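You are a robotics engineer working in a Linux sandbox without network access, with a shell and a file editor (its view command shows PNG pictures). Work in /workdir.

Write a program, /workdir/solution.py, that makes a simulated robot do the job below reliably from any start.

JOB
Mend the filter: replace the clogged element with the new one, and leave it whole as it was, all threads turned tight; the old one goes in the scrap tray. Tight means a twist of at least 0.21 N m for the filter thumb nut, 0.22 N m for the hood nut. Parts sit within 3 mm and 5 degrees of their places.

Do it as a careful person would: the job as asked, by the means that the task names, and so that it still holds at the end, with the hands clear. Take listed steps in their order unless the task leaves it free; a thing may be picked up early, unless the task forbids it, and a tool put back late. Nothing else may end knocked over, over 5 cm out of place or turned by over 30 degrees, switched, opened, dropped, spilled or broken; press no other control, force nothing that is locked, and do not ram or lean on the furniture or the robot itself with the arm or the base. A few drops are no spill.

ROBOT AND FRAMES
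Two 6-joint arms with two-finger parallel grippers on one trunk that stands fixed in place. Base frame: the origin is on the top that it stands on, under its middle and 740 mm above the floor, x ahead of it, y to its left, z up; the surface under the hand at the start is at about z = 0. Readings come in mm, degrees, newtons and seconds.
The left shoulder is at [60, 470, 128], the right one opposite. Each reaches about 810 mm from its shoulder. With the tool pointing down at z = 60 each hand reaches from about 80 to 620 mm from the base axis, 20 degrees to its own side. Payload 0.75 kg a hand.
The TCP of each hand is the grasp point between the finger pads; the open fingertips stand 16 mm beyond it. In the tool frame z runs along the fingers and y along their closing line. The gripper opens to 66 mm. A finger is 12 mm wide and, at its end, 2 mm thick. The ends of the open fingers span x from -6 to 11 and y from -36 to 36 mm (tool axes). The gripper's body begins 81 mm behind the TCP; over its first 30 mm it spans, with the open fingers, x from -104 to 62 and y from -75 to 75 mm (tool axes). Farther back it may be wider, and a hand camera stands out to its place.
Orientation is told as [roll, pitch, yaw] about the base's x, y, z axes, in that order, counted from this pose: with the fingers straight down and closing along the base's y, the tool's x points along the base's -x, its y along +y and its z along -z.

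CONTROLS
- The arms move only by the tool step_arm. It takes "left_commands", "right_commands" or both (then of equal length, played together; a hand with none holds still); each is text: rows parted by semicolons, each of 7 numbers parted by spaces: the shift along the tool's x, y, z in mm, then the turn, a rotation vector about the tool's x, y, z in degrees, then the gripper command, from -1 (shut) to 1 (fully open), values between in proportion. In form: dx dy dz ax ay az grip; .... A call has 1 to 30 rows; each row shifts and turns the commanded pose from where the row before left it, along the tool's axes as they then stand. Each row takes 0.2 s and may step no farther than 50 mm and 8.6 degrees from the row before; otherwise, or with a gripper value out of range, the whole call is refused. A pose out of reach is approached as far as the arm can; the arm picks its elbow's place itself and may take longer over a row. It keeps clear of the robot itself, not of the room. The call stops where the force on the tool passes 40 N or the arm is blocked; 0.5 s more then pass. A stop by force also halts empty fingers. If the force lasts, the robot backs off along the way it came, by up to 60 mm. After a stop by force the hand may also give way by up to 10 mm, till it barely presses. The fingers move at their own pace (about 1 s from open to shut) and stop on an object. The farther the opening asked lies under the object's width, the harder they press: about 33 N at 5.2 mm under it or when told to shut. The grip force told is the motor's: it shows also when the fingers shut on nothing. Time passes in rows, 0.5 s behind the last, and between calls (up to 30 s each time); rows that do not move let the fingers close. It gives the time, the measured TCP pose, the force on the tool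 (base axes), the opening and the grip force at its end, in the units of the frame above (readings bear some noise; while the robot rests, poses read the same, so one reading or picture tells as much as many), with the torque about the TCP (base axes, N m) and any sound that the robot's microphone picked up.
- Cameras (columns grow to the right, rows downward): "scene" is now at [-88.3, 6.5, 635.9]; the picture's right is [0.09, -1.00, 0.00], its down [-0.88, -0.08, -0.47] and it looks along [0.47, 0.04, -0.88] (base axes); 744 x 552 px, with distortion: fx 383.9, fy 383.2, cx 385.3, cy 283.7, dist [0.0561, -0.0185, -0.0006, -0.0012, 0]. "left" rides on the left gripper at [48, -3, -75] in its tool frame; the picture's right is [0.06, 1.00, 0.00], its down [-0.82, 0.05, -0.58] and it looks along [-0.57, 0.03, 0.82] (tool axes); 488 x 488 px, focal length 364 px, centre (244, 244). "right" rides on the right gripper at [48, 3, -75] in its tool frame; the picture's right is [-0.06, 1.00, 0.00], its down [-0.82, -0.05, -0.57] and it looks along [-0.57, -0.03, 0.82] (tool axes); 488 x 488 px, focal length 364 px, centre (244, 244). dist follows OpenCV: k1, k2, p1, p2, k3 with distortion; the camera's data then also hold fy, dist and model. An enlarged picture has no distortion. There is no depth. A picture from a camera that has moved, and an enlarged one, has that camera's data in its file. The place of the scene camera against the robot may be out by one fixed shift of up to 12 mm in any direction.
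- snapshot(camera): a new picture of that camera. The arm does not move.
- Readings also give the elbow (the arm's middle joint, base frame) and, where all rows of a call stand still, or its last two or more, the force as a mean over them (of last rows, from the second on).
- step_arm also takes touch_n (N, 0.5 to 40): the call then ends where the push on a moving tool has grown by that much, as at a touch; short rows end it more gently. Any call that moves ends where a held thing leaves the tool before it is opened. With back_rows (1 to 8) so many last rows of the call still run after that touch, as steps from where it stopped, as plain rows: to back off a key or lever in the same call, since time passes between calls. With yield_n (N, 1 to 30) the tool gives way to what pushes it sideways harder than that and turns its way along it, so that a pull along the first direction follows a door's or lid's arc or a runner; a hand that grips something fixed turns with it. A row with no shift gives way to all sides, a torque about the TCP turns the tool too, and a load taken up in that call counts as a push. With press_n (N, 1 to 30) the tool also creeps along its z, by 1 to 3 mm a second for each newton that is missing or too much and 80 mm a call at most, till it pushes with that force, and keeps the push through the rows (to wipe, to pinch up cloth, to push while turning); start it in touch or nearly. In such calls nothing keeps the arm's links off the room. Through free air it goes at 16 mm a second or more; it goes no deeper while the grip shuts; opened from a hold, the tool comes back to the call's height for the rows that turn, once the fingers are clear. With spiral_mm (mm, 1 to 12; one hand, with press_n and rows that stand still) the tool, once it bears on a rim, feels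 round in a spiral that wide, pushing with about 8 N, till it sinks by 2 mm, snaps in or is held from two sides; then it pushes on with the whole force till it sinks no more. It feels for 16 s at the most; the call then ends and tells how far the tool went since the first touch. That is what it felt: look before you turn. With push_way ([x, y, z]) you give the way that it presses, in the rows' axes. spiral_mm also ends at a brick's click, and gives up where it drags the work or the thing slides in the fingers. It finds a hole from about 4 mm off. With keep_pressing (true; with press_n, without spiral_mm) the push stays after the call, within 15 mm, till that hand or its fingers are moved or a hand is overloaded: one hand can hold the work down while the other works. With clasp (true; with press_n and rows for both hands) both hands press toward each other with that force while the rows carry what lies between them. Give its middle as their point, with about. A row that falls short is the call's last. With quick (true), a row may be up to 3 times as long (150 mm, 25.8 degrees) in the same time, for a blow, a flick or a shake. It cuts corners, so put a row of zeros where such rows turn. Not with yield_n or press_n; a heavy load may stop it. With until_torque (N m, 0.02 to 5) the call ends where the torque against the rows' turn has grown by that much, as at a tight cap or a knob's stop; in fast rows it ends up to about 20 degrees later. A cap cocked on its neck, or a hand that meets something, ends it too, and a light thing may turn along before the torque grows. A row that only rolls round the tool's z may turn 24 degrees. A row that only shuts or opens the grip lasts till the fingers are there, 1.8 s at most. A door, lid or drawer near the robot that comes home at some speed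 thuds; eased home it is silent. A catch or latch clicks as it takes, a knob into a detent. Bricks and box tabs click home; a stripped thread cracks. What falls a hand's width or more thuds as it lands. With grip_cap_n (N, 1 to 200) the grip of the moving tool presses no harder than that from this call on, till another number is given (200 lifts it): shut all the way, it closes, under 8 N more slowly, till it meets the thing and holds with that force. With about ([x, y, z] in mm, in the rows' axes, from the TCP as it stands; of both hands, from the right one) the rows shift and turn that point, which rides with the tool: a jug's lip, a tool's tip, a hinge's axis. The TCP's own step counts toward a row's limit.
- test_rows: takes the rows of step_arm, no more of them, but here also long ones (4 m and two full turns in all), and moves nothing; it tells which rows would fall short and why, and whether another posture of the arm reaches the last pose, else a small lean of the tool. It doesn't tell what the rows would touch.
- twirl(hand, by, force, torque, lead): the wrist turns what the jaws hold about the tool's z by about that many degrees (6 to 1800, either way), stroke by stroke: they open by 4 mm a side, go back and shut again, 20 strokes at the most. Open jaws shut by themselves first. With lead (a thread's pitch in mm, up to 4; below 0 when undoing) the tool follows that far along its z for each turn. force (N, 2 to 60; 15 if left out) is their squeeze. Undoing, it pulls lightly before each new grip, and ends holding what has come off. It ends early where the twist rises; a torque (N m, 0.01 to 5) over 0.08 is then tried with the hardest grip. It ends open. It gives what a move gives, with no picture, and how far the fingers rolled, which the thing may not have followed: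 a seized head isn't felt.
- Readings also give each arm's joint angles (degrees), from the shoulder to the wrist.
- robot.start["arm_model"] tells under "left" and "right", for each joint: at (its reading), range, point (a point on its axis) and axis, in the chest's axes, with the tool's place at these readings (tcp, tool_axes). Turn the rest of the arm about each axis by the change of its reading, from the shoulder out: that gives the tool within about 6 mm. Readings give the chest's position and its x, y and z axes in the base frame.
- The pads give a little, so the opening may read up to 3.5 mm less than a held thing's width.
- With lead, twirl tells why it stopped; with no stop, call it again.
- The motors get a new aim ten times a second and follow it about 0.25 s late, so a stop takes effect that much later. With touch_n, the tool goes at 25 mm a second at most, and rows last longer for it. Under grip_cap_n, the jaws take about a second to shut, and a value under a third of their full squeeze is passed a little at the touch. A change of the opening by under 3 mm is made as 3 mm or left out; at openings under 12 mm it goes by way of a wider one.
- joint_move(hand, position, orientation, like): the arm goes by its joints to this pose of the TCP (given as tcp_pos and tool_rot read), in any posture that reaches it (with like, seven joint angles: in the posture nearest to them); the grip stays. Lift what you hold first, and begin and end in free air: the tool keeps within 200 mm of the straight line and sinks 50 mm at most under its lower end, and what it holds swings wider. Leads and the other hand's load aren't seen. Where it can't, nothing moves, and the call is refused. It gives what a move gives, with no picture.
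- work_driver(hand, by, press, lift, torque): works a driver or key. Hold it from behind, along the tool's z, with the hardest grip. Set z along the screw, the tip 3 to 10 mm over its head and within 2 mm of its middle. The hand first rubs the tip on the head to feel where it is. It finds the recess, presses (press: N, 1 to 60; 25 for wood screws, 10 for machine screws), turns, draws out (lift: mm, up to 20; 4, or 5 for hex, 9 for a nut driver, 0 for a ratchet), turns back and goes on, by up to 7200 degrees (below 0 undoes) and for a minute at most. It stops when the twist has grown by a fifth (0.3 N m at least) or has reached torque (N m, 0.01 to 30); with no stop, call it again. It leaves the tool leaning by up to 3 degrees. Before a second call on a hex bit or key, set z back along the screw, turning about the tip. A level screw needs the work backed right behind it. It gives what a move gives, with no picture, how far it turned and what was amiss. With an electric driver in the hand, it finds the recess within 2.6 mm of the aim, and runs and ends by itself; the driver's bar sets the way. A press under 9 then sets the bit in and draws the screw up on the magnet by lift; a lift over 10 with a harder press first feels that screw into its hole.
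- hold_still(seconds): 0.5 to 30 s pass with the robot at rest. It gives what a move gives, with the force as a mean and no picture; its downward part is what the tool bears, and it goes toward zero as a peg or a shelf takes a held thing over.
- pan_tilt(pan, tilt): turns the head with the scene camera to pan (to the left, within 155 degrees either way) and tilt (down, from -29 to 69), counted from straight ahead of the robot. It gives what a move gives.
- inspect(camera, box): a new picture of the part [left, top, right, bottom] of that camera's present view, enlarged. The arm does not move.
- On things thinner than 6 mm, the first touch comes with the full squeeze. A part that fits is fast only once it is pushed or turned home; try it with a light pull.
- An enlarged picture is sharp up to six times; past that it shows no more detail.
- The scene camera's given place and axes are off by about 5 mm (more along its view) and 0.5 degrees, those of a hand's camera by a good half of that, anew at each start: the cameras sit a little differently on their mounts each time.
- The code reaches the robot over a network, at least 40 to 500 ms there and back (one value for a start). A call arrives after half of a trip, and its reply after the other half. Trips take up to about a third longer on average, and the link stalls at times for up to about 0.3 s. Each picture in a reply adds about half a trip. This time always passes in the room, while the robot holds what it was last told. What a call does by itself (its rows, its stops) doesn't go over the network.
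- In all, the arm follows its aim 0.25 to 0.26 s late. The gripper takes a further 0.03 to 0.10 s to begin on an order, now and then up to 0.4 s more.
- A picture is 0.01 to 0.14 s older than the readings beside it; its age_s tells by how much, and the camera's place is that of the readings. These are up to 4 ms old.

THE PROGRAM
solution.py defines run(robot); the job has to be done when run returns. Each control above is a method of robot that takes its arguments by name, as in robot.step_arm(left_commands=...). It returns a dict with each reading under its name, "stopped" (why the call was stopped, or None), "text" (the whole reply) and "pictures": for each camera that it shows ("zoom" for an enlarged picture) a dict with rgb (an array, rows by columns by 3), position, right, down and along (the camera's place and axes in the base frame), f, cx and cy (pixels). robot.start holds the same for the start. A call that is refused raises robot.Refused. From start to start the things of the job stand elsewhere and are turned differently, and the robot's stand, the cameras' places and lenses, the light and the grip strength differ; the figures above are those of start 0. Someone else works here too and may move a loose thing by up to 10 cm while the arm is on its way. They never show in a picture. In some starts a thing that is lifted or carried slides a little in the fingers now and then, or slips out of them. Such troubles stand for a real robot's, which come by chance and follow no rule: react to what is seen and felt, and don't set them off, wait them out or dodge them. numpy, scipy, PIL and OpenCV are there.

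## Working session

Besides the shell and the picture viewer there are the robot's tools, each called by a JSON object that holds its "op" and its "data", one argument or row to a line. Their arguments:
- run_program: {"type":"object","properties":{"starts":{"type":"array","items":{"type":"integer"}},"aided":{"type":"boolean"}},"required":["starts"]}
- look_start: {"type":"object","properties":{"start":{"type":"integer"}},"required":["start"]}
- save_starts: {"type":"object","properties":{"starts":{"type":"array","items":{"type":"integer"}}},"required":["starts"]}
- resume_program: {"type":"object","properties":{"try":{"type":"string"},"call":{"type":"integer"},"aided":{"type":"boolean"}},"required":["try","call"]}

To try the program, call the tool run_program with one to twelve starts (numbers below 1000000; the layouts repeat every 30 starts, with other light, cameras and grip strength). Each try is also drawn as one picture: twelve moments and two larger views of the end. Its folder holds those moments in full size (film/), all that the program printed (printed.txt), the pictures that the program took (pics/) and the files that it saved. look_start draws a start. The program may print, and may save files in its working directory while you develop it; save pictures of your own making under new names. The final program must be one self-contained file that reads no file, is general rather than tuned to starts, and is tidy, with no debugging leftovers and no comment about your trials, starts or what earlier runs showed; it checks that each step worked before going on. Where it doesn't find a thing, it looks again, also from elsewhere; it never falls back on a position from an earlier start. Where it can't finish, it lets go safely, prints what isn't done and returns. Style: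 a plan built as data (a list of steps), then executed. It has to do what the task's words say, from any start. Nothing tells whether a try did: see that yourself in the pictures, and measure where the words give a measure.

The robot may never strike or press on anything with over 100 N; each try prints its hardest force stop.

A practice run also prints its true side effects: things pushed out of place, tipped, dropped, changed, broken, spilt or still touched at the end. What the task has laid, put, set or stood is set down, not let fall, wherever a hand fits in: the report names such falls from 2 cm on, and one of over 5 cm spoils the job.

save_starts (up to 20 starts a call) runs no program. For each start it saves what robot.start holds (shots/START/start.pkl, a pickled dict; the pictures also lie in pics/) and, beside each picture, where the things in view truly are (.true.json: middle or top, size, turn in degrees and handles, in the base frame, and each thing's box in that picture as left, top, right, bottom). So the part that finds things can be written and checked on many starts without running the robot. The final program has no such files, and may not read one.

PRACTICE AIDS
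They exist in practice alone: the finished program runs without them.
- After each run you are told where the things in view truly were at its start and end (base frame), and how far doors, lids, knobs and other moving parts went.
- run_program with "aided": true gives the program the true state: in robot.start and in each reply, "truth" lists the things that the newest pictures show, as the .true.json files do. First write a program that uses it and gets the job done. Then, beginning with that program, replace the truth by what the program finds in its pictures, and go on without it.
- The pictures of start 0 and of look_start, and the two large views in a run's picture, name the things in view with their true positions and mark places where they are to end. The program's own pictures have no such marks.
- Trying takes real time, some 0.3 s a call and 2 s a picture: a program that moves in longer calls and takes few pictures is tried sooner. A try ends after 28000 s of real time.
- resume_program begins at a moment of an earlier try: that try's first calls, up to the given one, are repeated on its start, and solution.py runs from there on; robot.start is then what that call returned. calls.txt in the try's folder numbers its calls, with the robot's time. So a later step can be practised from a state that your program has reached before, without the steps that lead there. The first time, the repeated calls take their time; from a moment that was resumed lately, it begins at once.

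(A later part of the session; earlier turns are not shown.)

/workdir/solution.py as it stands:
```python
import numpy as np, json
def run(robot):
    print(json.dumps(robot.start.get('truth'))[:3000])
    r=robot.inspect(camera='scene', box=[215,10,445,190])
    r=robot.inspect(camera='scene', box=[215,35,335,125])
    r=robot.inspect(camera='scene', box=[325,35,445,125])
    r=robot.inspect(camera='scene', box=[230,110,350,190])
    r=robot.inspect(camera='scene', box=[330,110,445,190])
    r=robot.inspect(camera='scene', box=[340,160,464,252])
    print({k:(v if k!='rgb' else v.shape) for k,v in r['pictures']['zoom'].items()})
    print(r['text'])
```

View /workdir/runs/004_start1/film.png

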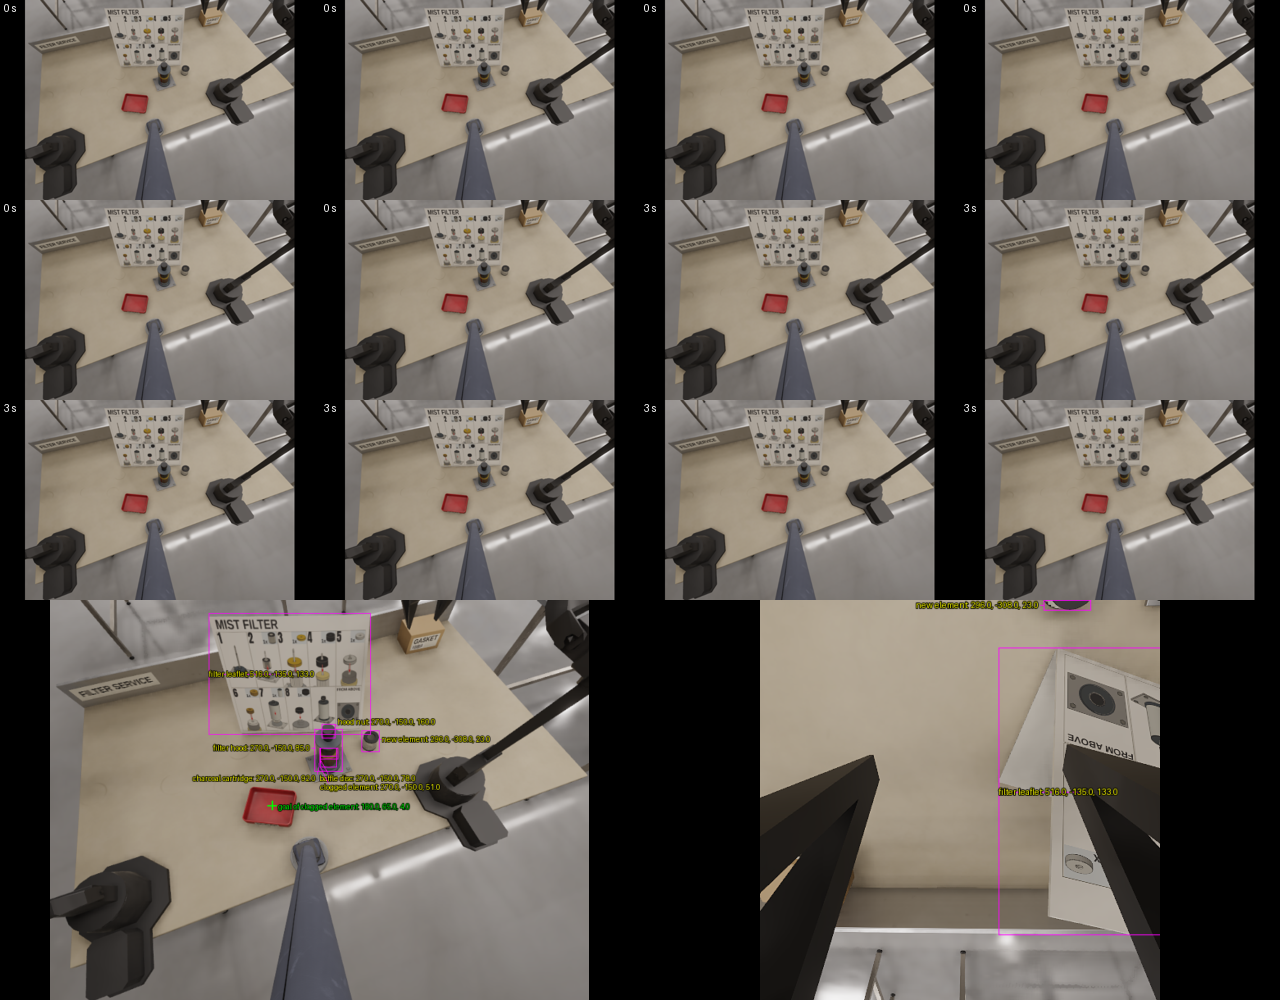

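View /workdir/runs/004_start1/pics/001_zoom.png

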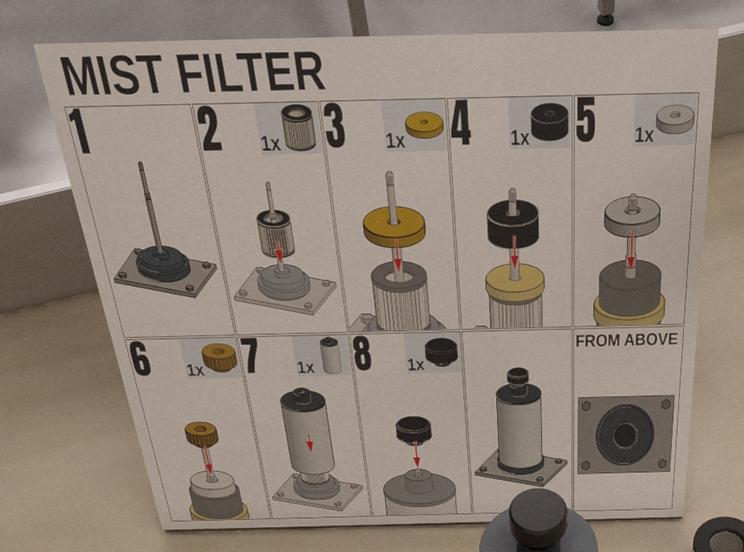

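View /workdir/runs/004_start1/pics/003_zoom.png

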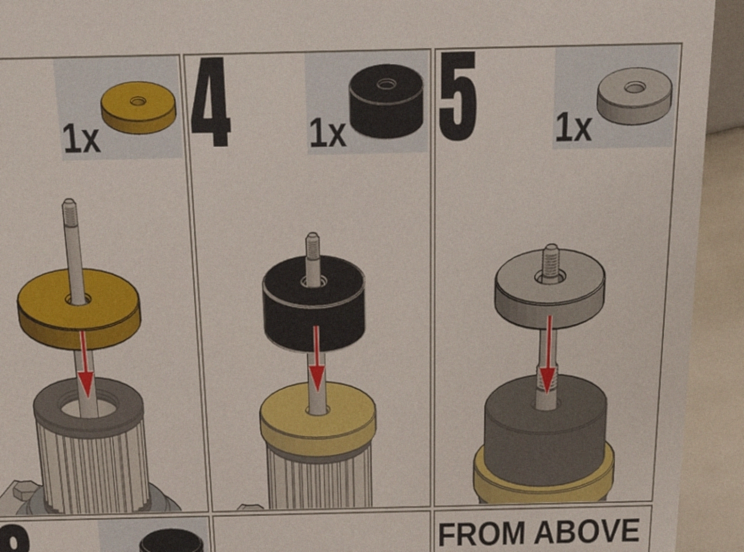

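View /workdir/runs/004_start1/pics/006_zoom.png

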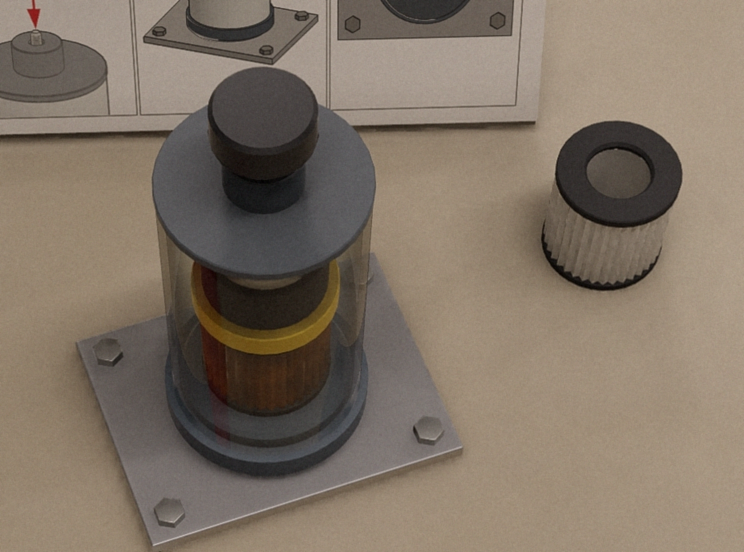

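View /workdir/runs/004_start1/pics/002_zoom.png

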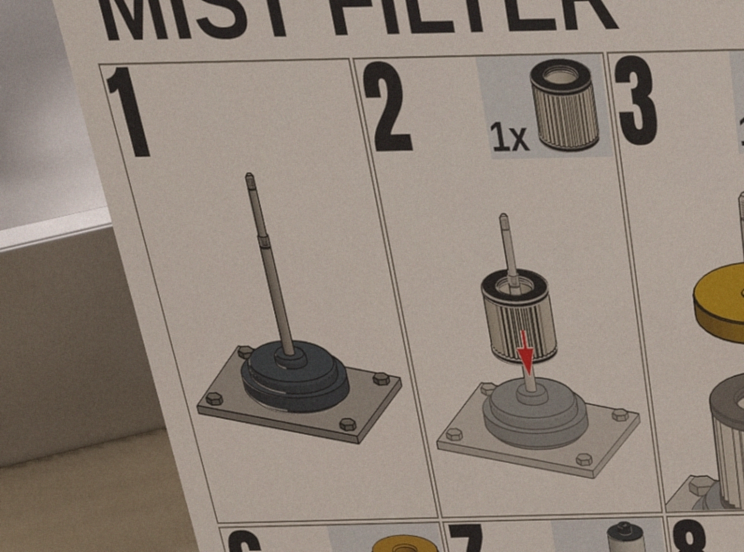

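View /workdir/runs/004_start1/pics/004_zoom.png

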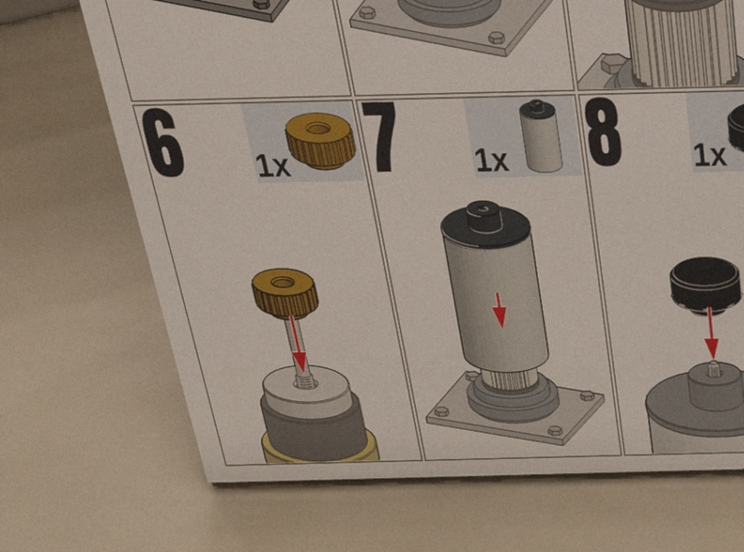

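View /workdir/runs/004_start1/pics/005_zoom.png

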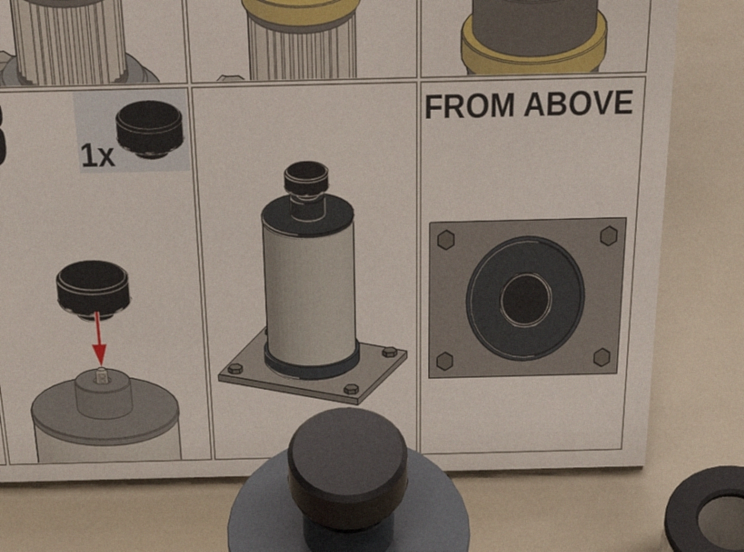

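```bash
mkdir -p /workdir/dev; cd /workdir; cat > dev/base0.py <<'EOF'
import numpy as np, json, time, pickle
from scipy.spatial.transform import Rotation as Rot
R0=np.diag([-1.,1,-1])
def rot_of(rpy): return Rot.from_euler('xyz',rpy,degrees=True).as_matrix()@R0
def rpy_of(R): return Rot.from_matrix(R@R0).as_euler('xyz',degrees=True)
LOG=[]
class Arm:
    def __init__(s,robot,side):
        s.robot=robot; s.side=side; s.r=robot.start; s.grip=1.0
        s.cp,s.cR=s.pose()
    def pose(s):
        return np.array(s.r[s.side+'_tcp_pos'],float), rot_of(s.r[s.side+'_tool_rot'])
    def rows(s,p,R,step=30,turn=6,n=None,hold=0):
        rv=Rot.from_matrix(s.cR.T@R).as_rotvec(degrees=True)
        d=np.array(p,float)-s.cp
        n=n or max(1,int(np.ceil(max(np.linalg.norm(d)/step,np.linalg.norm(rv)/turn))))
        out=[];Rc=s.cR
        for i in range(n):
            out.append([*(Rc.T@d/n),*(rv/n),s.grip]); Rc=Rc@Rot.from_rotvec(rv/n,degrees=True).as_matrix()
        out+= [[0]*6+[s.grip]]*hold
        return out
    def send(s,rows,tag='',**kw):
        t=time.time()
        txt='; '.join(' '.join('%.3f'%v for v in r) for r in rows)
        s.r=s.robot.step_arm(**{s.side+'_commands':txt},**kw)
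        s.show(tag,time.time()-t)
        return s.r
    def show(s,tag,dt=0):
        r=s.r;k=s.side
        LOG.append((tag,{a:b for a,b in r.items() if a!='pictures'},list(r.get('pictures',{}))))
        print(tag,'t',r.get('clock'),'p',r[k+'_tcp_pos'],'rot',r[k+'_tool_rot'],'F',r[k+'_ft_force'],'T',r[k+'_wrist_torque'],'w',r[k+'_gripper_width'],r[k+'_gripper_force'],'q',r[k+'_joint angles'],r['stopped'],list(r.get('pictures',{})),'%.1fs'%dt)
    def move(s,p,R=None,tag='',step=30,turn=6,n=None,hold=0,**kw):
        R=s.cR if R is None else R
        rows=s.rows(p,R,step,turn,n,hold)
        s.cp,s.cR=np.array(p,float),R
        for i in range(0,len(rows),30):
            r=s.send(rows[i:i+30],tag or 'cmd %s %s'%(np.round(p,1),np.round(rpy_of(R),1)),**kw)
        return r
EOF
cat dev/base0.py > solution.py; cat >> solution.py <<'EOF'
def run(robot):
    L=Arm(robot,'left'); A=Arm(robot,'right')
    L.move([280,300,320])
    print(L.r['text'])
    A.move([270,0,260],rot_of([0,0,0]))
    A.move([270,0,260],hold=3)
    for i in range(5): A.move(A.cp+[1,0,0])
    for i in range(5): A.move(A.cp+[-1,0,0])
    for i in range(5): A.move(A.cp+[0,1,0])
    for i in range(5): A.move(A.cp+[0,0,1])
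    A.move([270,0,210])
    A.move([270,0,210],rot_of([0,0,60]))
    A.move([270,0,210],rot_of([0,0,120]))
    A.move([270,0,210],rot_of([0,0,180]))
    A.move([270,0,210],rot_of([0,0,60]))
    r=robot.snapshot(camera='right'); print(r.keys())
    r=robot.hold_still(seconds=1); print(r['text'])
EOF
```

```text
(no output)
```

{"op": "run_program", "data": {
  "starts": [0],
  "aided": true
}}

```text
start 0: the program ran to its end; ended at 46 s after 30 calls; force stops 0; side effects: none; picture: runs/005_start0/film.png
truly, at the start (base frame, mm): new element middle [269.0, -170.0, 23.0], turned -55.0 degrees; baffle disc middle [270.0, 0.0, 78.0], turned -90.0 degrees; charcoal cartridge middle [270.0, 0.0, 92.0], turned -90.0 degrees; filter hood middle [270.0, 0.0, 85.0], turned -90.0 degrees; hood nut middle [270.0, 0.0, 160.0], turned -90.0 degrees; clogged element middle [270.0, 0.0, 51.0], turned -90.0 degrees; scrap tray top [167.0, 188.0, 4.0], turned -63.0 degrees; scrap tray middle [167.0, 188.0, 15.0], turned -63.0 degrees; filter leaflet middle [611.0, -2.0, 133.0], turned -93.0 degrees
truly, at the end (base frame, mm): new element middle [269.0, -170.0, 23.0], turned -55.0 degrees; baffle disc middle [270.0, 0.0, 78.0], turned -90.0 degrees; charcoal cartridge middle [270.0, 0.0, 92.0], turned -90.0 degrees; filter hood middle [270.0, 0.0, 85.0], turned -90.0 degrees; hood nut middle [270.0, 0.0, 160.0], turned -90.0 degrees; clogged element middle [270.0, 0.0, 51.0], turned -90.0 degrees; scrap tray top [167.0, 188.0, 4.0], turned -63.0 degrees; scrap tray middle [167.0, 188.0, 15.0], turned -63.0 degrees; filter leaflet middle [611.0, -2.0, 133.0], turned -93.0 degrees
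 -0.18, 0.0] w 66.0 0.0 q [65.7, 43.3, 0.0, 13.2, -0.1, 123.0, 65.6] None [] 0.4s
cmd [270.   5. 263.] [0. 0. 0.] t 25.4 p [266.7, -13.7, 271.3] rot [0.3, -0.3, -0.1] F [-2.0, -5.0, 0.0] T [0.36, -0.17, -0.02] w 66.0 0.0 q [65.7, 43.4, 0.0, 13.1, -0.1, 123.1, 65.6] None [] 0.4s
cmd [270.   5. 264.] [0. 0. 0.] t 26.6 p [266.5, -14.1, 272.3] rot [0.4, -0.4, 0.0] F [-2.8, -4.3, 0.2] T [0.34, -0.2, 0.0] w 66.0 0.0 q [65.7, 43.4, 0.0, 12.7, -0.1, 123.3, 65.6] None [] 0.4s
cmd [270.   5. 265.] [0. 0. 0.] t 27.7 p [266.1, -14.5, 273.2] rot [0.4, -0.4, 0.0] F [-0.9, -3.6, 0.8] T [0.35, -0.13, 0.01] w 66.0 0.0 q [65.7, 43.6, 0.0, 12.2, -0.1, 123.7, 65.6] None [] 0.4s
cmd [270   0 210] [0. 0. 0.] t 29.0 p [267.1, -13.2, 202.7] rot [-1.7, 0.6, 0.0] F [11.2, 26.9, 8.7] T [-0.31, 0.07, -0.06] w 66.0 0.0 q [65.7, 32.9, 0.0, 46.6, -0.1, 102.3, 65.6] None [] 0.7s
cmd [270   0 210] [ 0.  0. 60.] t 31.9 p [266.3, -14.8, 201.1] rot [-0.3, 1.5, 59.7] F [12.3, 27.5, 8.5] T [-0.34, 0.23, 0.0] w 66.0 0.1 q [65.7, 32.0, 0.0, 48.5, -0.1, 101.1, 5.9] None [] 1.0s
cmd [270   0 210] [  0.   0. 120.] t 35.0 p [266.4, -15.1, 202.3] rot [1.1, 0.9, 120.1] F [2.4, 8.0, -1.2] T [-0.1, 0.09, -0.02] w 66.0 0.1 q [65.7, 31.8, 0.0, 48.5, -0.1, 101.1, -54.5] None [] 1.1s
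cmd [270   0 210] [  0.   0. 180.] t 38.1 p [267.7, -15.4, 203.8] rot [1.2, -0.3, 179.7] F [-0.8, -0.1, -5.5] T [0.37, -0.08, -0.01] w 66.0 0.0 q [65.5, 31.7, 0.0, 48.4, -0.3, 101.1, -114.3] None [] 1.4s
cmd [270   0 210] [ 0.  0. 60.] t 43.1 p [267.2, -15.6, 207.7] rot [-0.2, 1.0, 60.6] F [7.1, 15.4, 7.1] T [-0.42, 0.12, 0.0] w 66.0 0.1 q [65.5, 31.6, 0.0, 47.8, -0.1, 101.6, 4.8] None [] 2.0s
dict_keys(['stopped', 'text', 'taken', 'truth', 'pictures'])
clock: 45.6
left_tcp_pos: [279.6, 301.2, 319.2]
left_tool_rot: [0.3, 0.6, 0.1]
left_ft_force: [1.4, -2.6, 0.4]
left_mean force: [1.63, -1.68, 0.8]
left_wrist_torque: [0.04, -0.02, 0.01]
left_gripper_width: 66.0
left_gripper_force: 0.0
left_joint angles: [37.4, -12.7, 0.0, 86.2, 0.2, 107.2, 37.5]
left_elbow: [53.9, 474.9, 434.1]
right_tcp_pos: [267.1, -15.6, 207.8]
right_tool_rot: [-0.2, 1.0, 60.5]
right_ft_force: [5.4, 12.9, 5.6]
right_mean force: [6.48, 14.09, 5.73]
right_wrist_torque: [-0.31, 0.05, 0.02]
right_gripper_width: 66.0
right_gripper_force: 0.1
right_joint angles: [65.5, 31.6, 0.0, 47.9, -0.1, 101.6, 4.9]
right_elbow: [146.0, -281.0, 353.0]
chest position: [-0.0, -0.0, 128.0]
chest axes: [[1.0, 0.0, 0.0], [0.0, 1.0, 0.0], [0.0, 0.0, 1.0]]
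head pan, tilt: [5.2, 61.7]
```

```bash
cd /workdir; cut -c1-200 runs/005_start0/printed.txt | head -48; ls runs/005_start0/pics
```

```text
cmd [280 300 320] [ 0.6  0.4 -0. ] t 2.3 p [281.4, 298.8, 318.0] rot [0.7, 0.9, 0.0] F [8.2, -6.3, 8.9] T [0.25, 0.2, 0.05] w 66.0 0.1 q [37.7, -12.0, 0.0, 85.8, 0.0, 107.4, 37.6] None [] 0.9s
clock: 2.3
left_tcp_pos: [281.4, 298.8, 318.0]
left_tool_rot: [0.7, 0.9, 0.0]
left_ft_force: [8.2, -6.3, 8.9]
left_wrist_torque: [0.25, 0.2, 0.05]
left_gripper_width: 66.0
left_gripper_force: 0.1
left_joint angles: [37.7, -12.0, 0.0, 85.8, 0.0, 107.4, 37.6]
left_elbow: [56.9, 472.9, 434.1]
right_tcp_pos: [272.4, -101.1, 320.8]
right_tool_rot: [-0.5, 0.3, 0.1]
right_ft_force: [-4.2, -6.8, -5.9]
right_wrist_torque: [0.14, -0.15, -0.06]
right_gripper_width: 66.0
right_gripper_force: 0.1
right_joint angles: [60.1, 19.7, 0.0, 44.5, 0.1, 116.3, 59.9]
right_elbow: [139.0, -334.0, 390.0]
left joints allow a turn about the tool's z of: [210.0, -130.0]
chest position: [-0.0, -0.0, 128.0]
chest axes: [[1.0, 0.0, 0.0], [0.0, 1.0, 0.0], [0.0, 0.0, 1.0]]
head pan, tilt: [5.2, 61.7]
cmd [270   0 260] [0. 0. 0.] t 4.0 p [269.3, -15.0, 269.4] rot [0.0, -0.2, 0.0] F [-3.7, -7.5, -1.7] T [0.3, -0.14, 0.04] w 66.0 0.0 q [65.4, 43.4, 0.0, 13.6, -0.2, 123.0, 65.2] None [] 0.6s
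cmd [270   0 260] [0. 0. 0.] t 5.7 p [269.3, -14.9, 269.4] rot [0.0, -0.2, 0.0] F [-1.5, -6.0, 0.2] T [0.03, -0.09, -0.02] w 66.0 0.0 q [65.4, 43.4, 0.0, 13.5, -0.2, 123.0, 65.2] None [] 0.6s
cmd [271.   0. 260.] [0. 0. 0.] t 6.8 p [269.7, -14.0, 266.8] rot [-0.2, -0.1, 0.0] F [-0.2, 3.1, 2.6] T [-0.38, 0.09, -0.06] w 66.0 0.0 q [65.4, 43.5, 0.0, 13.8, -0.2, 122.8, 65.2] None [] 0.6s
cmd [272.   0. 260.] [0. 0. 0.] t 7.9 p [269.8, -13.9, 266.6] rot [-0.2, -0.1, 0.0] F [-2.4, -4.3, -1.1] T [-0.05, -0.03, -0.04] w 66.0 0.0 q [65.4, 43.5, 0.0, 13.9, -0.2, 122.7, 65.2] None [] 0.4s
cmd [273.   0. 260.] [0. 0. 0.] t 9.0 p [270.4, -14.3, 266.7] rot [-0.1, -0.1, 0.0] F [-2.7, -2.9, -0.1] T [-0.01, -0.04, -0.05] w 66.0 0.0 q [65.3, 43.5, 0.0, 13.9, -0.2, 122.7, 65.2] None [] 0.4s
cmd [274.   0. 260.] [0. 0. 0.] t 10.1 p [270.5, -14.3, 266.7] rot [-0.1, -0.1, 0.0] F [-1.9, -3.2, -0.3] T [-0.04, -0.04, -0.04] w 66.0 0.0 q [65.3, 43.5, 0.0, 13.8, -0.2, 122.7, 65.2] None [] 0.4s
cmd [275.   0. 260.] [0. 0. 0.] t 11.2 p [271.4, -14.5, 266.8] rot [-0.1, -0.1, 0.0] F [-2.3, -5.7, -2.2] T [0.19, -0.14, -0.04] w 66.0 0.1 q [65.2, 43.5, 0.0, 13.8, -0.2, 122.7, 65.0] None [] 0.4s
cmd [274.   0. 260.] [0. 0. 0.] t 12.3 p [271.7, -14.6, 267.0] rot [-0.1, -0.2, 0.0] F [-1.7, -5.8, -2.4] T [0.2, -0.14, -0.06] w 66.0 0.0 q [65.1, 43.5, 0.0, 13.8, -0.2, 122.7, 65.0] None [] 0.6s
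cmd [273.   0. 260.] [0. 0. 0.] t 13.4 p [271.7, -14.6, 267.0] rot [-0.1, -0.2, 0.0] F [0.3, -0.8, 1.7] T [0.0, 0.01, 0.0] w 66.0 0.0 q [65.1, 43.6, 0.0, 13.7, -0.2, 122.8, 65.0] None [] 0.4s
cmd [272.   0. 260.] [0. 0. 0.] t 14.5 p [271.7, -13.4, 261.6] rot [-0.7, 0.1, -0.1] F [2.8, 6.0, 3.5] T [-0.41, 0.12, -0.02] w 66.0 0.1 q [65.2, 43.6, 0.0, 14.8, -0.2, 122.3, 65.1] None [] 0.4s
cmd [271.   0. 260.] [0. 0. 0.] t 15.6 p [271.7, -11.3, 251.4] rot [-1.7, 0.6, -0.1] F [9.3, 17.6, 4.6] T [-0.38, 0.16, -0.01] w 66.0 0.1 q [65.3, 43.5, 0.0, 17.4, -0.2, 121.0, 65.2] None [] 0.4s
cmd [270.   0. 260.] [0. 0. 0.] t 16.6 p [270.7, -11.6, 251.0] rot [-1.7, 0.6, -0.1] F [11.1, 22.0, 8.4] T [-0.38, 0.16, 0.02] w 66.0 0.1 q [65.4, 42.1, 0.0, 20.2, -0.1, 119.6, 65.3] None [] 0.4s
cmd [270.   1. 260.] [0. 0. 0.] t 17.7 p [268.6, -13.9, 266.6] rot [-0.1, -0.1, -0.1] F [-4.1, -11.4, -6.5] T [0.32, -0.16, 0.02] w 66.0 0.0 q [65.5, 42.1, 0.0, 16.6, -0.1, 121.3, 65.4] None [] 0.6s
cmd [270.   2. 260.] [0. 0. 0.] t 18.9 p [268.5, -14.0, 267.7] rot [0.1, -0.2, -0.1] F [-5.5, -12.1, -5.8] T [0.32, -0.2, 0.0] w 66.0 0.0 q [65.5, 42.1, 0.0, 16.4, -0.1, 121.4, 65.4] None [] 0.4s
cmd [270.   3. 260.] [0. 0. 0.] t 20.0 p [267.9, -14.0, 270.1] rot [0.3, -0.3, -0.1] F [-4.6, -11.0, -4.1] T [0.36, -0.18, 0.01] w 66.0 0.1 q [65.5, 42.2, 0.0, 15.6, -0.1, 121.8, 65.5] None [] 0.4s
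cmd [270.   4. 260.] [0. 0. 0.] t 21.1 p [267.4, -13.4, 270.3] rot [0.4, -0.4, -0.1] F [-2.8, -7.9, -2.4] T [0.37, -0.17, 0.0] w 66.0 0.1 q [65.6, 43.1, 0.0, 13.9, -0.1, 122.6, 65.6] None [] 0.4s
cmd [270.   5. 260.] [0. 0. 0.] t 22.2 p [267.3, -13.3, 270.3] rot [0.4, -0.4, -0.1] F [-2.1, -6.7, -1.6] T [0.34, -0.17, 0.03] w 66.0 0.0 q [65.6, 43.1, 0.0, 13.8, -0.1, 122.6, 65.6] None [] 0.4s
cmd [270.   5. 261.] [0. 0. 0.] t 23.2 p [266.9, -13.4, 270.3] rot [0.3, -0.3, -0.1] F [-2.9, -6.3, -2.2] T [0.34, -0.16, 0.04] w 66.0 0.2 q [65.7, 43.3, 0.0, 13.4, -0.1, 122.9, 65.6] None [] 0.6s
cmd [270.   5. 262.] [0. 0. 0.] t 24.3 p [266.7, -13.7, 271.0] rot [0.3, -0.3, -0.1] F [-2.0, -5.8, -1.2] T [0.39, -0.18, 0.0] w 66.0 0.0 q [65.7, 43.3, 0.0, 13.2, -0.1, 123.0, 65.6] None [] 0.4s
cmd [270.   5. 263.] [0. 0. 0.] t 25.4 p [266.7, -13.7, 271.3] rot [0.3, -0.3, -0.1] F [-2.0, -5.0, 0.0] T [0.36, -0.17, -0.02] w 66.0 0.0 q [65.7, 43.4, 0.0, 13.1, -0.1, 123.1, 65.6] None [] 0.4s
cmd [270.   5. 264.] [0. 0. 0.] t 26.6 p [266.5, -14.1, 272.3] rot [0.4, -0.4, 0.0] F [-2.8, -4.3, 0.2] T [0.34, -0.2, 0.0] w 66.0 0.0 q [65.7, 43.4, 0.0, 12.7, -0.1, 123.3, 65.6] None [] 0.4s
cmd [270.   5. 265.] [0. 0. 0.] t 27.7 p [266.1, -14.5, 273.2] rot [0.4, -0.4, 0.0] F [-0.9, -3.6, 0.8] T [0.35, -0.13, 0.01] w 66.0 0.0 q [65.7, 43.6, 0.0, 12.2, -0.1, 123.7, 65.6] None [] 0.4s
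cmd [270   0 210] [0. 0. 0.] t 29.0 p [267.1, -13.2, 202.7] rot [-1.7, 0.6, 0.0] F [11.2, 26.9, 8.7] T [-0.31, 0.07, -0.06] w 66.0 0.0 q [65.7, 32.9, 0.0, 46.6, -0.1, 102.3, 65.6] None [] 0.7s
cmd [270   0 210] [ 0.  0. 60.] t 31.9 p [266.3, -14.8, 201.1] rot [-0.3, 1.5, 59.7] F [12.3, 27.5, 8.5] T [-0.34, 0.23, 0.0] w 66.0 0.1 q [65.7, 32.0, 0.0, 48.5, -0.1, 101.1, 5.9] None [] 1.0s
cmd [270   0 210] [  0.   0. 120.] t 35.0 p [266.4, -15.1, 202.3] rot [1.1, 0.9, 120.1] F [2.4, 8.0, -1.2] T [-0.1, 0.09, -0.02] w 66.0 0.1 q [65.7, 31.8, 0.0, 48.5, -0.1, 101.1, -54.5] None [] 1.1s
cmd [270   0 210] [  0.   0. 180.] t 38.1 p [267.7, -15.4, 203.8] rot [1.2, -0.3, 179.7] F [-0.8, -0.1, -5.5] T [0.37, -0.08, -0.01] w 66.0 0.0 q [65.5, 31.7, 0.0, 48.4, -0.3, 101.1, -114.3] None [] 1
000_left.json
000_left.png
000_right.json
000_right.png
000_scene.json
000_scene.png
036_right.json
036_right.png
```

View /workdir/runs/005_start0/film.png

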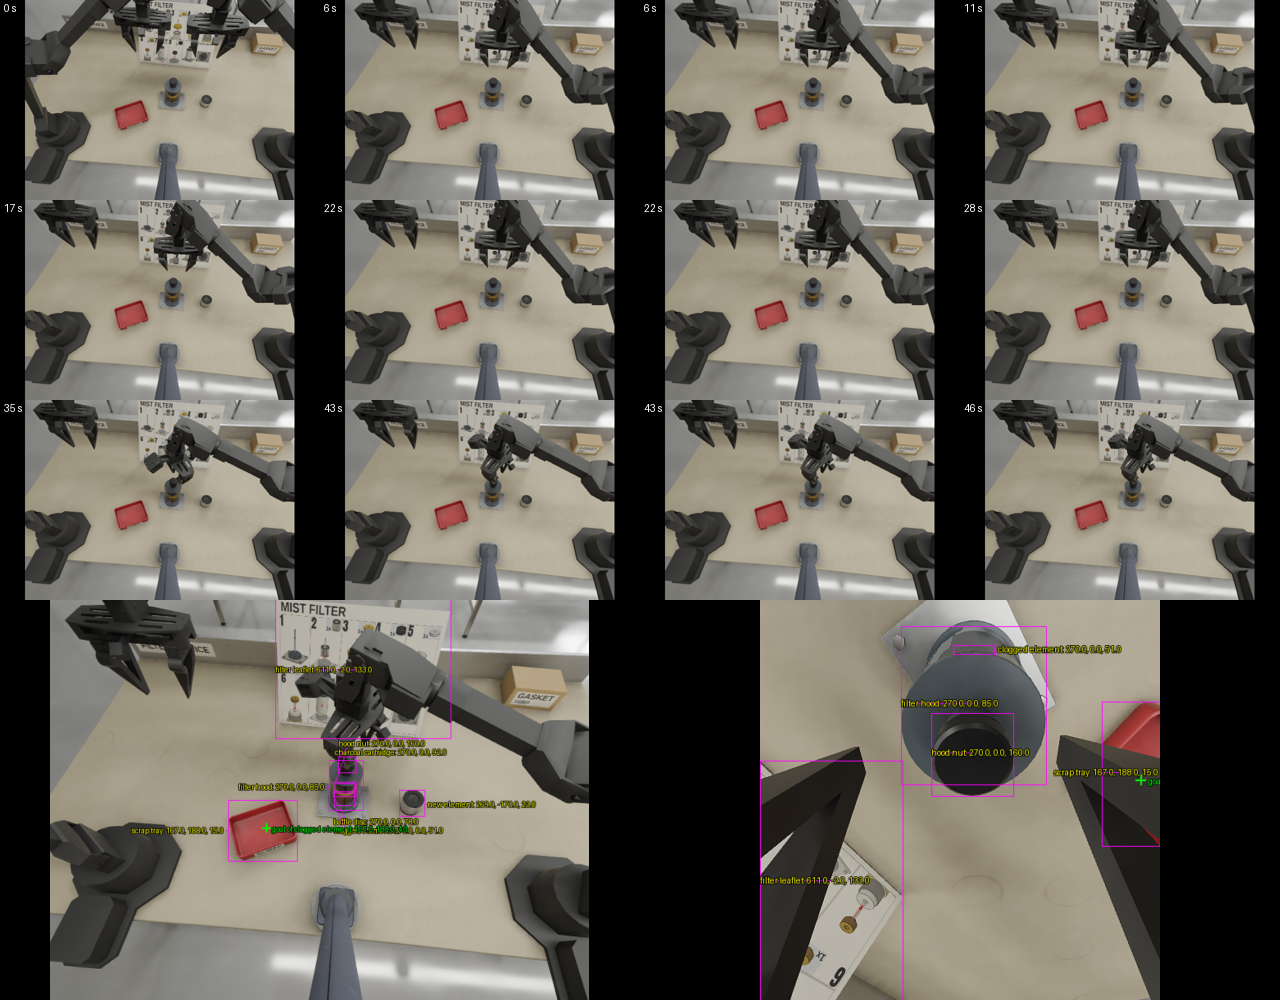

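View /workdir/runs/005_start0/pics/036_right.png

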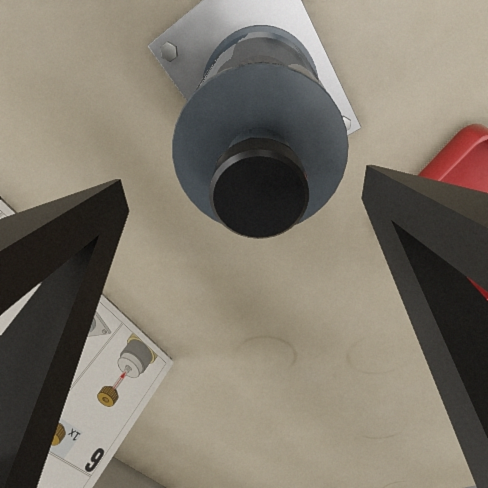

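```bash
cd /workdir; cat runs/005_start0/pics/036_right.json; cat shots/0/pics/000_right.true.json; python3 -c "
import pickle,json
import numpy as np
from PIL import Image
ims=[]
for s in range(0,30):
    st=pickle.load(open(f'shots/{s}/start.pkl','rb'))
    ims.append(np.array(Image.fromarray(st['pictures']['scene']['rgb']).resize((310,230))))
M=np.vstack([np.hstack(ims[i*5:i*5+5]) for i in range(6)])
Image.fromarray(M).save('dev/m.png')
"; python3 -c "import cv2,scipy,numpy; print(cv2.__version__,scipy.__version__,numpy.__version__)"; python3 -c "import matplotlib" ; python3 -c "import mujoco"; python3 -c "import torch"; which gcc g++ cc
```

```text
{"position": [242.3, -55.1, 284.1], "right": [-0.8398, 0.5429, -0.0055], "down": [0.4468, 0.6969, 0.5609], "along": [0.3083, 0.4687, -0.8279], "f": 363.5, "cx": 244.0, "cy": 244.0, "age_s": 0.106}{"time_s": 0.0, "things": [{"name": "new element", "centre": [269.0, -170.0, 23.0], "size": [50.0, 50.0, 45.0], "yaw": -55.0, "tilt": 0, "foot_top_z": [0.0, 45.0], "box": [133, 8, 197, 79]}, {"name": "baffle disc", "centre": [270.0, 0.0, 78.0], "size": [54.0, 54.0, 9.0], "yaw": -90.0, "tilt": 0, "foot_top_z": [73.0, 82.0], "box": [338, 0, 366, 51]}, {"name": "charcoal cartridge", "centre": [270.0, 0.0, 92.0], "size": [46.0, 46.0, 20.0], "yaw": -90.0, "tilt": 0, "foot_top_z": [82.0, 102.0]}, {"name": "filter hood", "centre": [270.0, 0.0, 85.0], "size": [75.0, 75.0, 130.0], "yaw": -90.0, "tilt": 0, "foot_top_z": [20.0, 150.0], "box": [315, 0, 462, 112]}, {"name": "hood nut", "centre": [270.0, 0.0, 160.0], "size": [36.0, 36.0, 20.0], "yaw": -90.0, "tilt": 0, "foot_top_z": [150.0, 170.0], "box": [382, 24, 453, 96]}, {"name": "clogged element", "centre": [270.0, 0.0, 51.0], "size": [50.0, 50.0, 45.0], "yaw": -90.0, "tilt": 0, "foot_top_z":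 [28.0, 73.0], "box": [330, 0, 362, 55]}, {"name": "scrap tray", "top": [167.0, 188.0, 4.0], "size": [134.0, 104.0], "yaw": -63.0}, {"name": "scrap tray", "centre": [167.0, 188.0, 15.0], "size": [140.0, 110.0, 30.0], "yaw": -63.0, "tilt": 0, "foot_top_z": [0.0, 30.0]}, {"name": "filter leaflet", "centre": [611.0, -2.0, 133.0], "size": [420.0, 193.0, 265.0], "yaw": -93.0, "tilt": 0, "foot_top_z": [0.0, 265.0], "box": [159, 239, 488, 488]}]}4.12.0 1.16.1 2.3.5Traceback (most recent call last):
  File "<string>", line 1, in <module>
    import matplotlib
ModuleNotFoundError: No module named 'matplotlib'
Traceback (most recent call last):
  File "<string>", line 1, in <module>
    import torch
ModuleNotFoundError: No module named 'torch'
which: no gcc in (/usr/local/sbin:/usr/local/bin:/usr/sbin:/usr/bin:/sbin:/bin)
which: no g++ in (/usr/local/sbin:/usr/local/bin:/usr/sbin:/usr/bin:/sbin:/bin)
which: no cc in (/usr/local/sbin:/usr/local/bin:/usr/sbin:/usr/bin:/sbin:/bin)
```

View /workdir/dev/m.png

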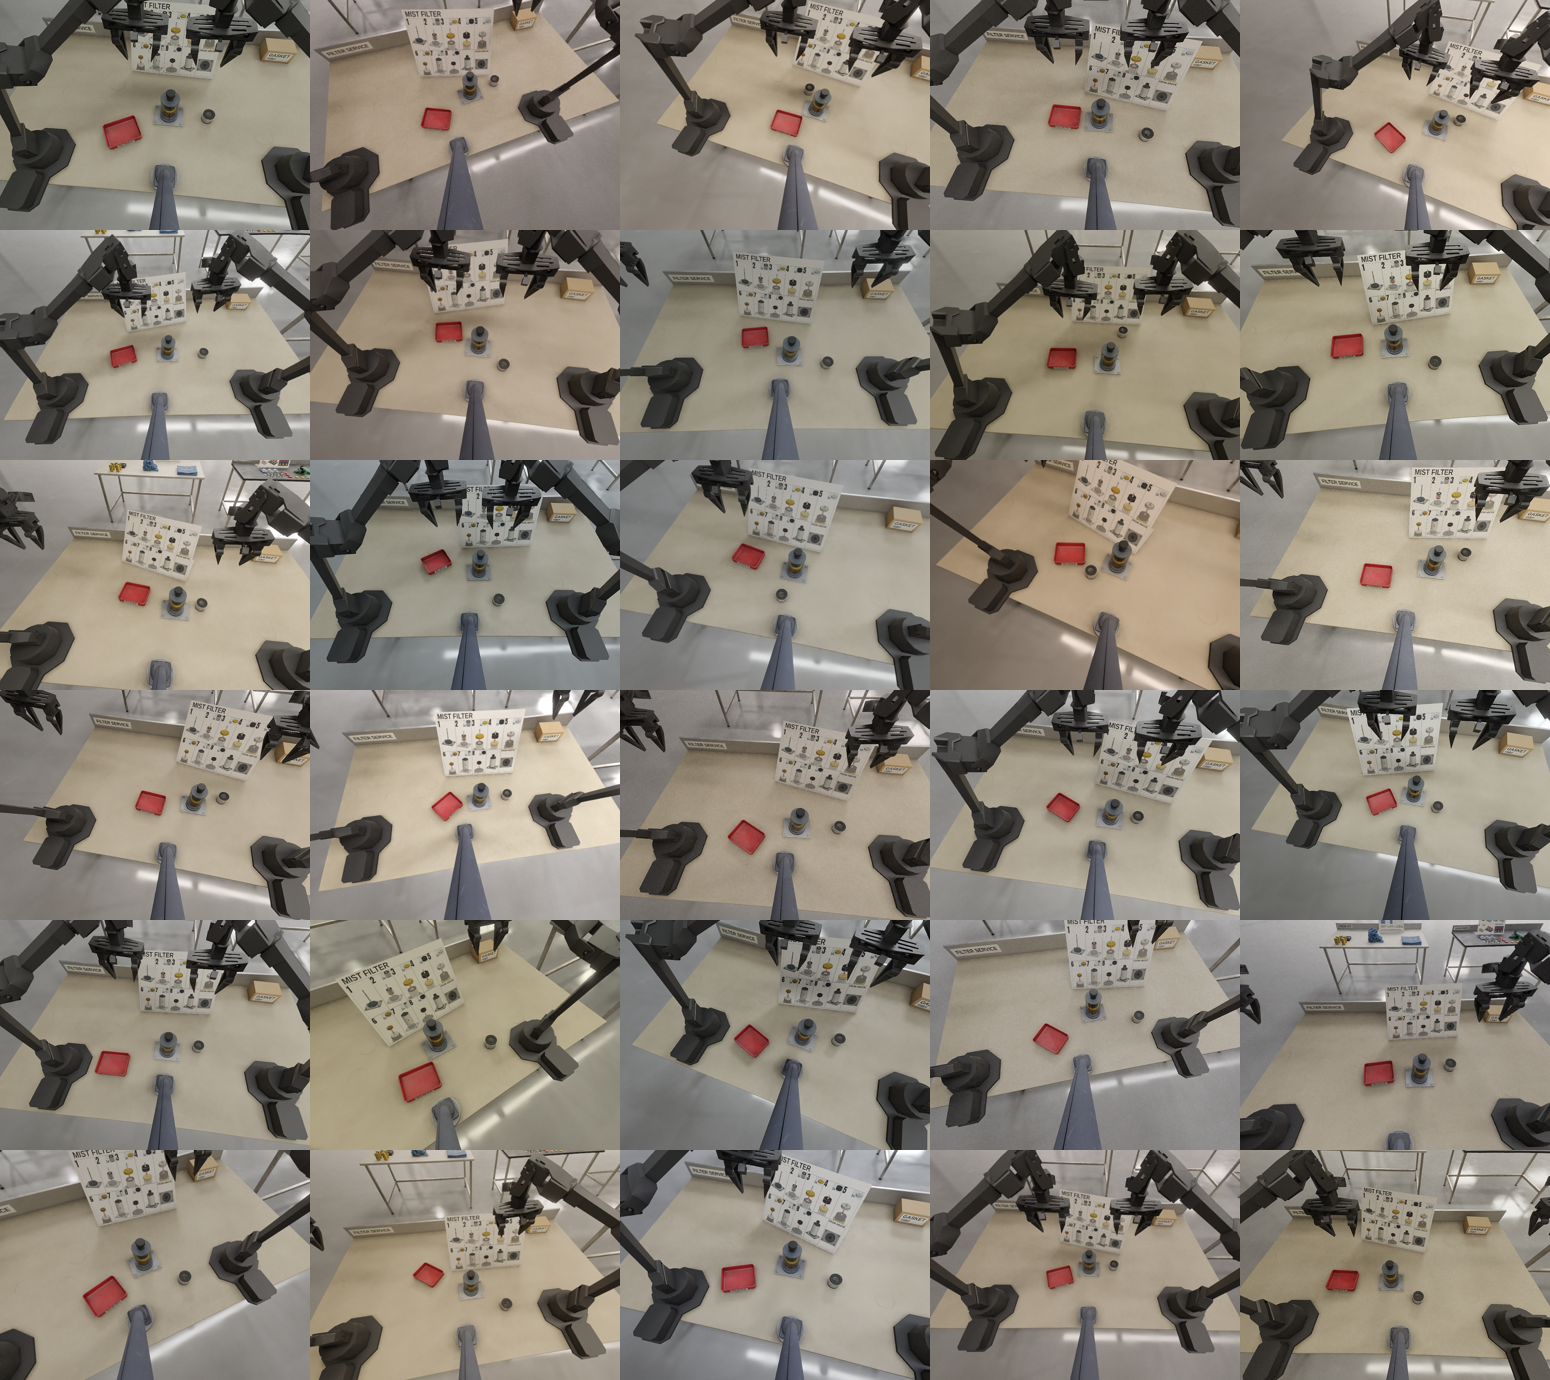

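```bash
cd /workdir; cat > dev/kin.py <<'EOF'
UP,FORE,HAND,BEND=305.85,300.0,200.0,np.radians(11.23)
def rx(a): c,s=np.cos(a),np.sin(a); return np.array([[1,0,0],[0,c,-s],[0,s,c]])
def ry(a): c,s=np.cos(a),np.sin(a); return np.array([[c,0,s],[0,1,0],[-s,0,c]])
def rz(a): c,s=np.cos(a),np.sin(a); return np.array([[c,-s,0],[s,c,0],[0,0,1]])
TOOL=np.array([[0,0,1.],[0,1,0],[-1,0,0]])
def fk(q,side,full=False):
    m=1 if side=='right' else -1
    a=np.radians(q); S=np.array([60,-470.*m,128])
    A=rz(m*a[0]); E=S+A@ry(a[1]+BEND)@[0,0,UP]
    B=A@ry(a[1]+a[2]-np.pi/2); W=E+B@[FORE,0,0]
    C=B@rx(m*a[3]); D=C@ry(a[4]); T=D@rx(m*a[5])@TOOL
    p=W+T[:,2]*HAND
    if full: return p,T,[S,S,E,W,W,W],[np.array([0,0,m*1.]),A[:,1],A[:,1],m*B[:,0],C[:,1],m*D[:,0]]
    return p,T
def ik(p,R,side):
    m=1 if side=='right' else -1
    S=np.array([60,-470.*m,128]); W=np.array(p)-R[:,2]*HAND-S
    az=np.arctan2(W[1],W[0]); r=np.hypot(W[0],W[1]); d=np.hypot(r,W[2])
    c=(d*d-UP*UP-FORE*FORE)/(2*UP*FORE)
    if c>1: return None
    e=np.arccos(c)
    sh=np.arctan2(r,W[2])-np.arctan2(FORE*np.sin(e),UP+FORE*np.cos(e))
    B=rz(az)@ry(sh+e-np.pi/2); M=B.T@R@TOOL.T
    q4=np.arctan2(M[1,0],-M[2,0]); q5=np.arccos(np.clip(M[0,0],-1,1)); q6=np.arctan2(M[0,1],M[0,2])
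    return np.degrees([m*az,sh-BEND,e+BEND,m*q4,q5,m*q6])
def q6(l): return np.array([l[0],l[1],l[3],l[4],l[5],l[6]])
def jac(q,side):
    p,T,P,Ax=fk(q,side,True)
    return np.array([np.r_[np.cross(a,p-o),a] for o,a in zip(P,Ax)]).T
EOF
cat dev/base0.py dev/kin.py > dev/t.py; cat >> dev/t.py <<'EOF'
np.set_printoptions(precision=2,suppress=True,linewidth=150)
for s in range(0,8):
    st=pickle.load(open(f'shots/{s}/start.pkl','rb'))
    for side in ('left','right'):
        q=q6(st['arm_model'][side]['at']); p,R=fk(q,side)
        P=np.array(st[side+'_tcp_pos']); RR=rot_of(st[side+'_tool_rot'])
        print(s,side,p-P,rpy_of(R)-st[side+'_tool_rot'],ik(P,RR,side)-q, st['chest position'])
EOF
python3 dev/t.py
```

```text
0 left [-0.39  0.15 -0.29] [ 0.01  0.03 -0.1 ] [-0.03  0.15 -0.31 -0.02  0.14  0.06] [-0.0, -0.0, 128.0]
0 right [-0.17  0.09 -0.36] [-0.02  0.09  0.05] [ 0.01 -0.02 -0.05 -0.08 -0.    0.03] [-0.0, -0.0, 128.0]
1 left [-0.11  0.06 -0.39] [ 0.03  0.01 -0.  ] [-0.01  0.04 -0.11  0.03  0.06  0.  ] [0.2, 0.1, 128.1]
1 right [-0.02  0.19 -0.25] [0.05 0.06 0.02] [ 0.   -0.02 -0.03 -0.06 -0.    0.  ] [0.2, 0.1, 128.1]
2 left [-0.   -0.13 -0.38] [ 0.05  0.03 -0.03] [-0.01 -0.04 -0.02  0.    0.    0.02] [-0.1, -0.0, 128.1]
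2 right [-0.13  0.16 -0.34] [-0.01  0.03  0.01] [-0.02 -0.01 -0.06 -0.02  0.04 -0.02] [-0.1, -0.0, 128.1]
3 left [-0.23  0.13 -0.37] [ 0.02  0.02 -0.  ] [-0.02  0.07 -0.19 -0.    0.08 -0.02] [-0.1, -0.0, 127.9]
3 right [-0.07  0.17 -0.36] [-0.02  0.05  0.01] [-0.   -0.02 -0.04 -0.04  0.02 -0.01] [-0.1, -0.0, 127.9]
4 left [-0.17  0.05 -0.37] [ 0.    0.03 -0.  ] [-0.    0.11 -0.27 -0.03  0.14 -0.02] [-0.1, 0.0, 128.0]
4 right [-0.21  0.01 -0.24] [-0.05  0.07  0.07] [-0.01 -0.02 -0.02 -0.04 -0.03  0.04] [-0.1, 0.0, 128.0]
5 left [-0.17  0.07 -0.21] [ 0.03  0.08 -0.05] [ 0.01  0.01 -0.06 -0.06 -0.02  0.03] [-0.1, -0.0, 128.0]
5 right [ 0.08 -0.16 -0.33] [0.   0.08 0.09] [ 0.06  0.   -0.07 -0.06  0.02  0.13] [-0.1, -0.0, 128.0]
6 left [-0.1  -0.13 -0.27] [-0.02  0.   -0.04] [-0.02  0.02 -0.09 -0.01  0.08  0.02] [0.1, 0.1, 128.1]
6 right [ 0.01  0.11 -0.57] [-0.01  0.08  0.01] [ 0.03 -0.   -0.12 -0.07  0.07  0.  ] [0.1, 0.1, 128.1]
7 left [-0.23  0.19 -0.32] [ 0.03  0.01 -0.08] [ 0.02  0.05 -0.11  0.03  0.05  0.12] [0.1, 0.1, 128.1]
7 right [ 0.17 -0.05 -0.35] [0.03 0.08 0.07] [ 0.07 -0.03 -0.04 -0.07  0.02  0.12] [0.1, 0.1, 128.1]
```

```bash
cd /workdir; sed -i 's/305.85,300.0,200.0/305.85,300.0,199.7/' dev/kin.py; cat >> dev/base0.py <<'EOF'
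def brief(s,tag,dt=0):
    r=s.r;k=s.side
    p,R=s.pose(); q=ik(p,R,k); qc=ik(s.cp,s.cR,k)
    if q is None: q=q6(r[k+'_joint angles'])
    if qc is None: qc=q*np.nan
    F=np.r_[r[k+'_ft_force'],np.array(r[k+'_wrist_torque'])*1000]
    tau=jac(q,k).T@F/1000
    LOG.append((tag,{a:b for a,b in r.items() if a!='pictures'},s.cp,s.cR))
    f=lambda v,n=1:' '.join('%*.*f'%(4+n,n,x) for x in v)
    print('%-8s'%tag[:8],'%5.1f'%r.get('clock',0),'| e',f(p-s.cp),'| r',f(Rot.from_matrix(R@s.cR.T).as_rotvec(degrees=True)),'| dq',f(qc-q,2),'| tau',f(tau,2),r['stopped'] or '')
Arm.show=brief
EOF
cat dev/base0.py dev/kin.py > solution.py; cat >> solution.py <<'EOF'
def run(robot):
    L=Arm(robot,'left'); A=Arm(robot,'right')
    L.move([280,400,320])
    R=rot_of([0,0,60])
    A.cp,A.cR=np.array([250.,-150,250]),R
    A.r=robot.joint_move(hand='right',position=[250,-150,250],orientation=[0,0,60]); A.show('jm')
    for t in (2,4,8):
        A.r=robot.hold_still(seconds=t); A.show('hold')
    for d,name in (([0,0,-1],'down'),([0,0,1],'up'),([.86,-.51,0],'tan+'),([-.86,.51,0],'tan-'),([.51,.86,0],'rad+'),([-.51,-.86,0],'rad-')):
        d=np.array(d)
        A.move(A.cp+d*20,tag=name,step=5)
        A.move(A.cp+d*3,tag=name,step=5)
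        A.move(A.cp+d*3,tag=name,step=5)
        A.move(A.cp,tag='zero',hold=2)
        A.r=robot.hold_still(seconds=3); A.show('hold')
    A.move(A.cp+[0,0,-30],tag='fast',step=30)
    A.move(A.cp+[0,0,30],tag='fast',step=30)
    pickle.dump(LOG,open('log.pkl','wb'))
EOF
```

```text
(no output)
```

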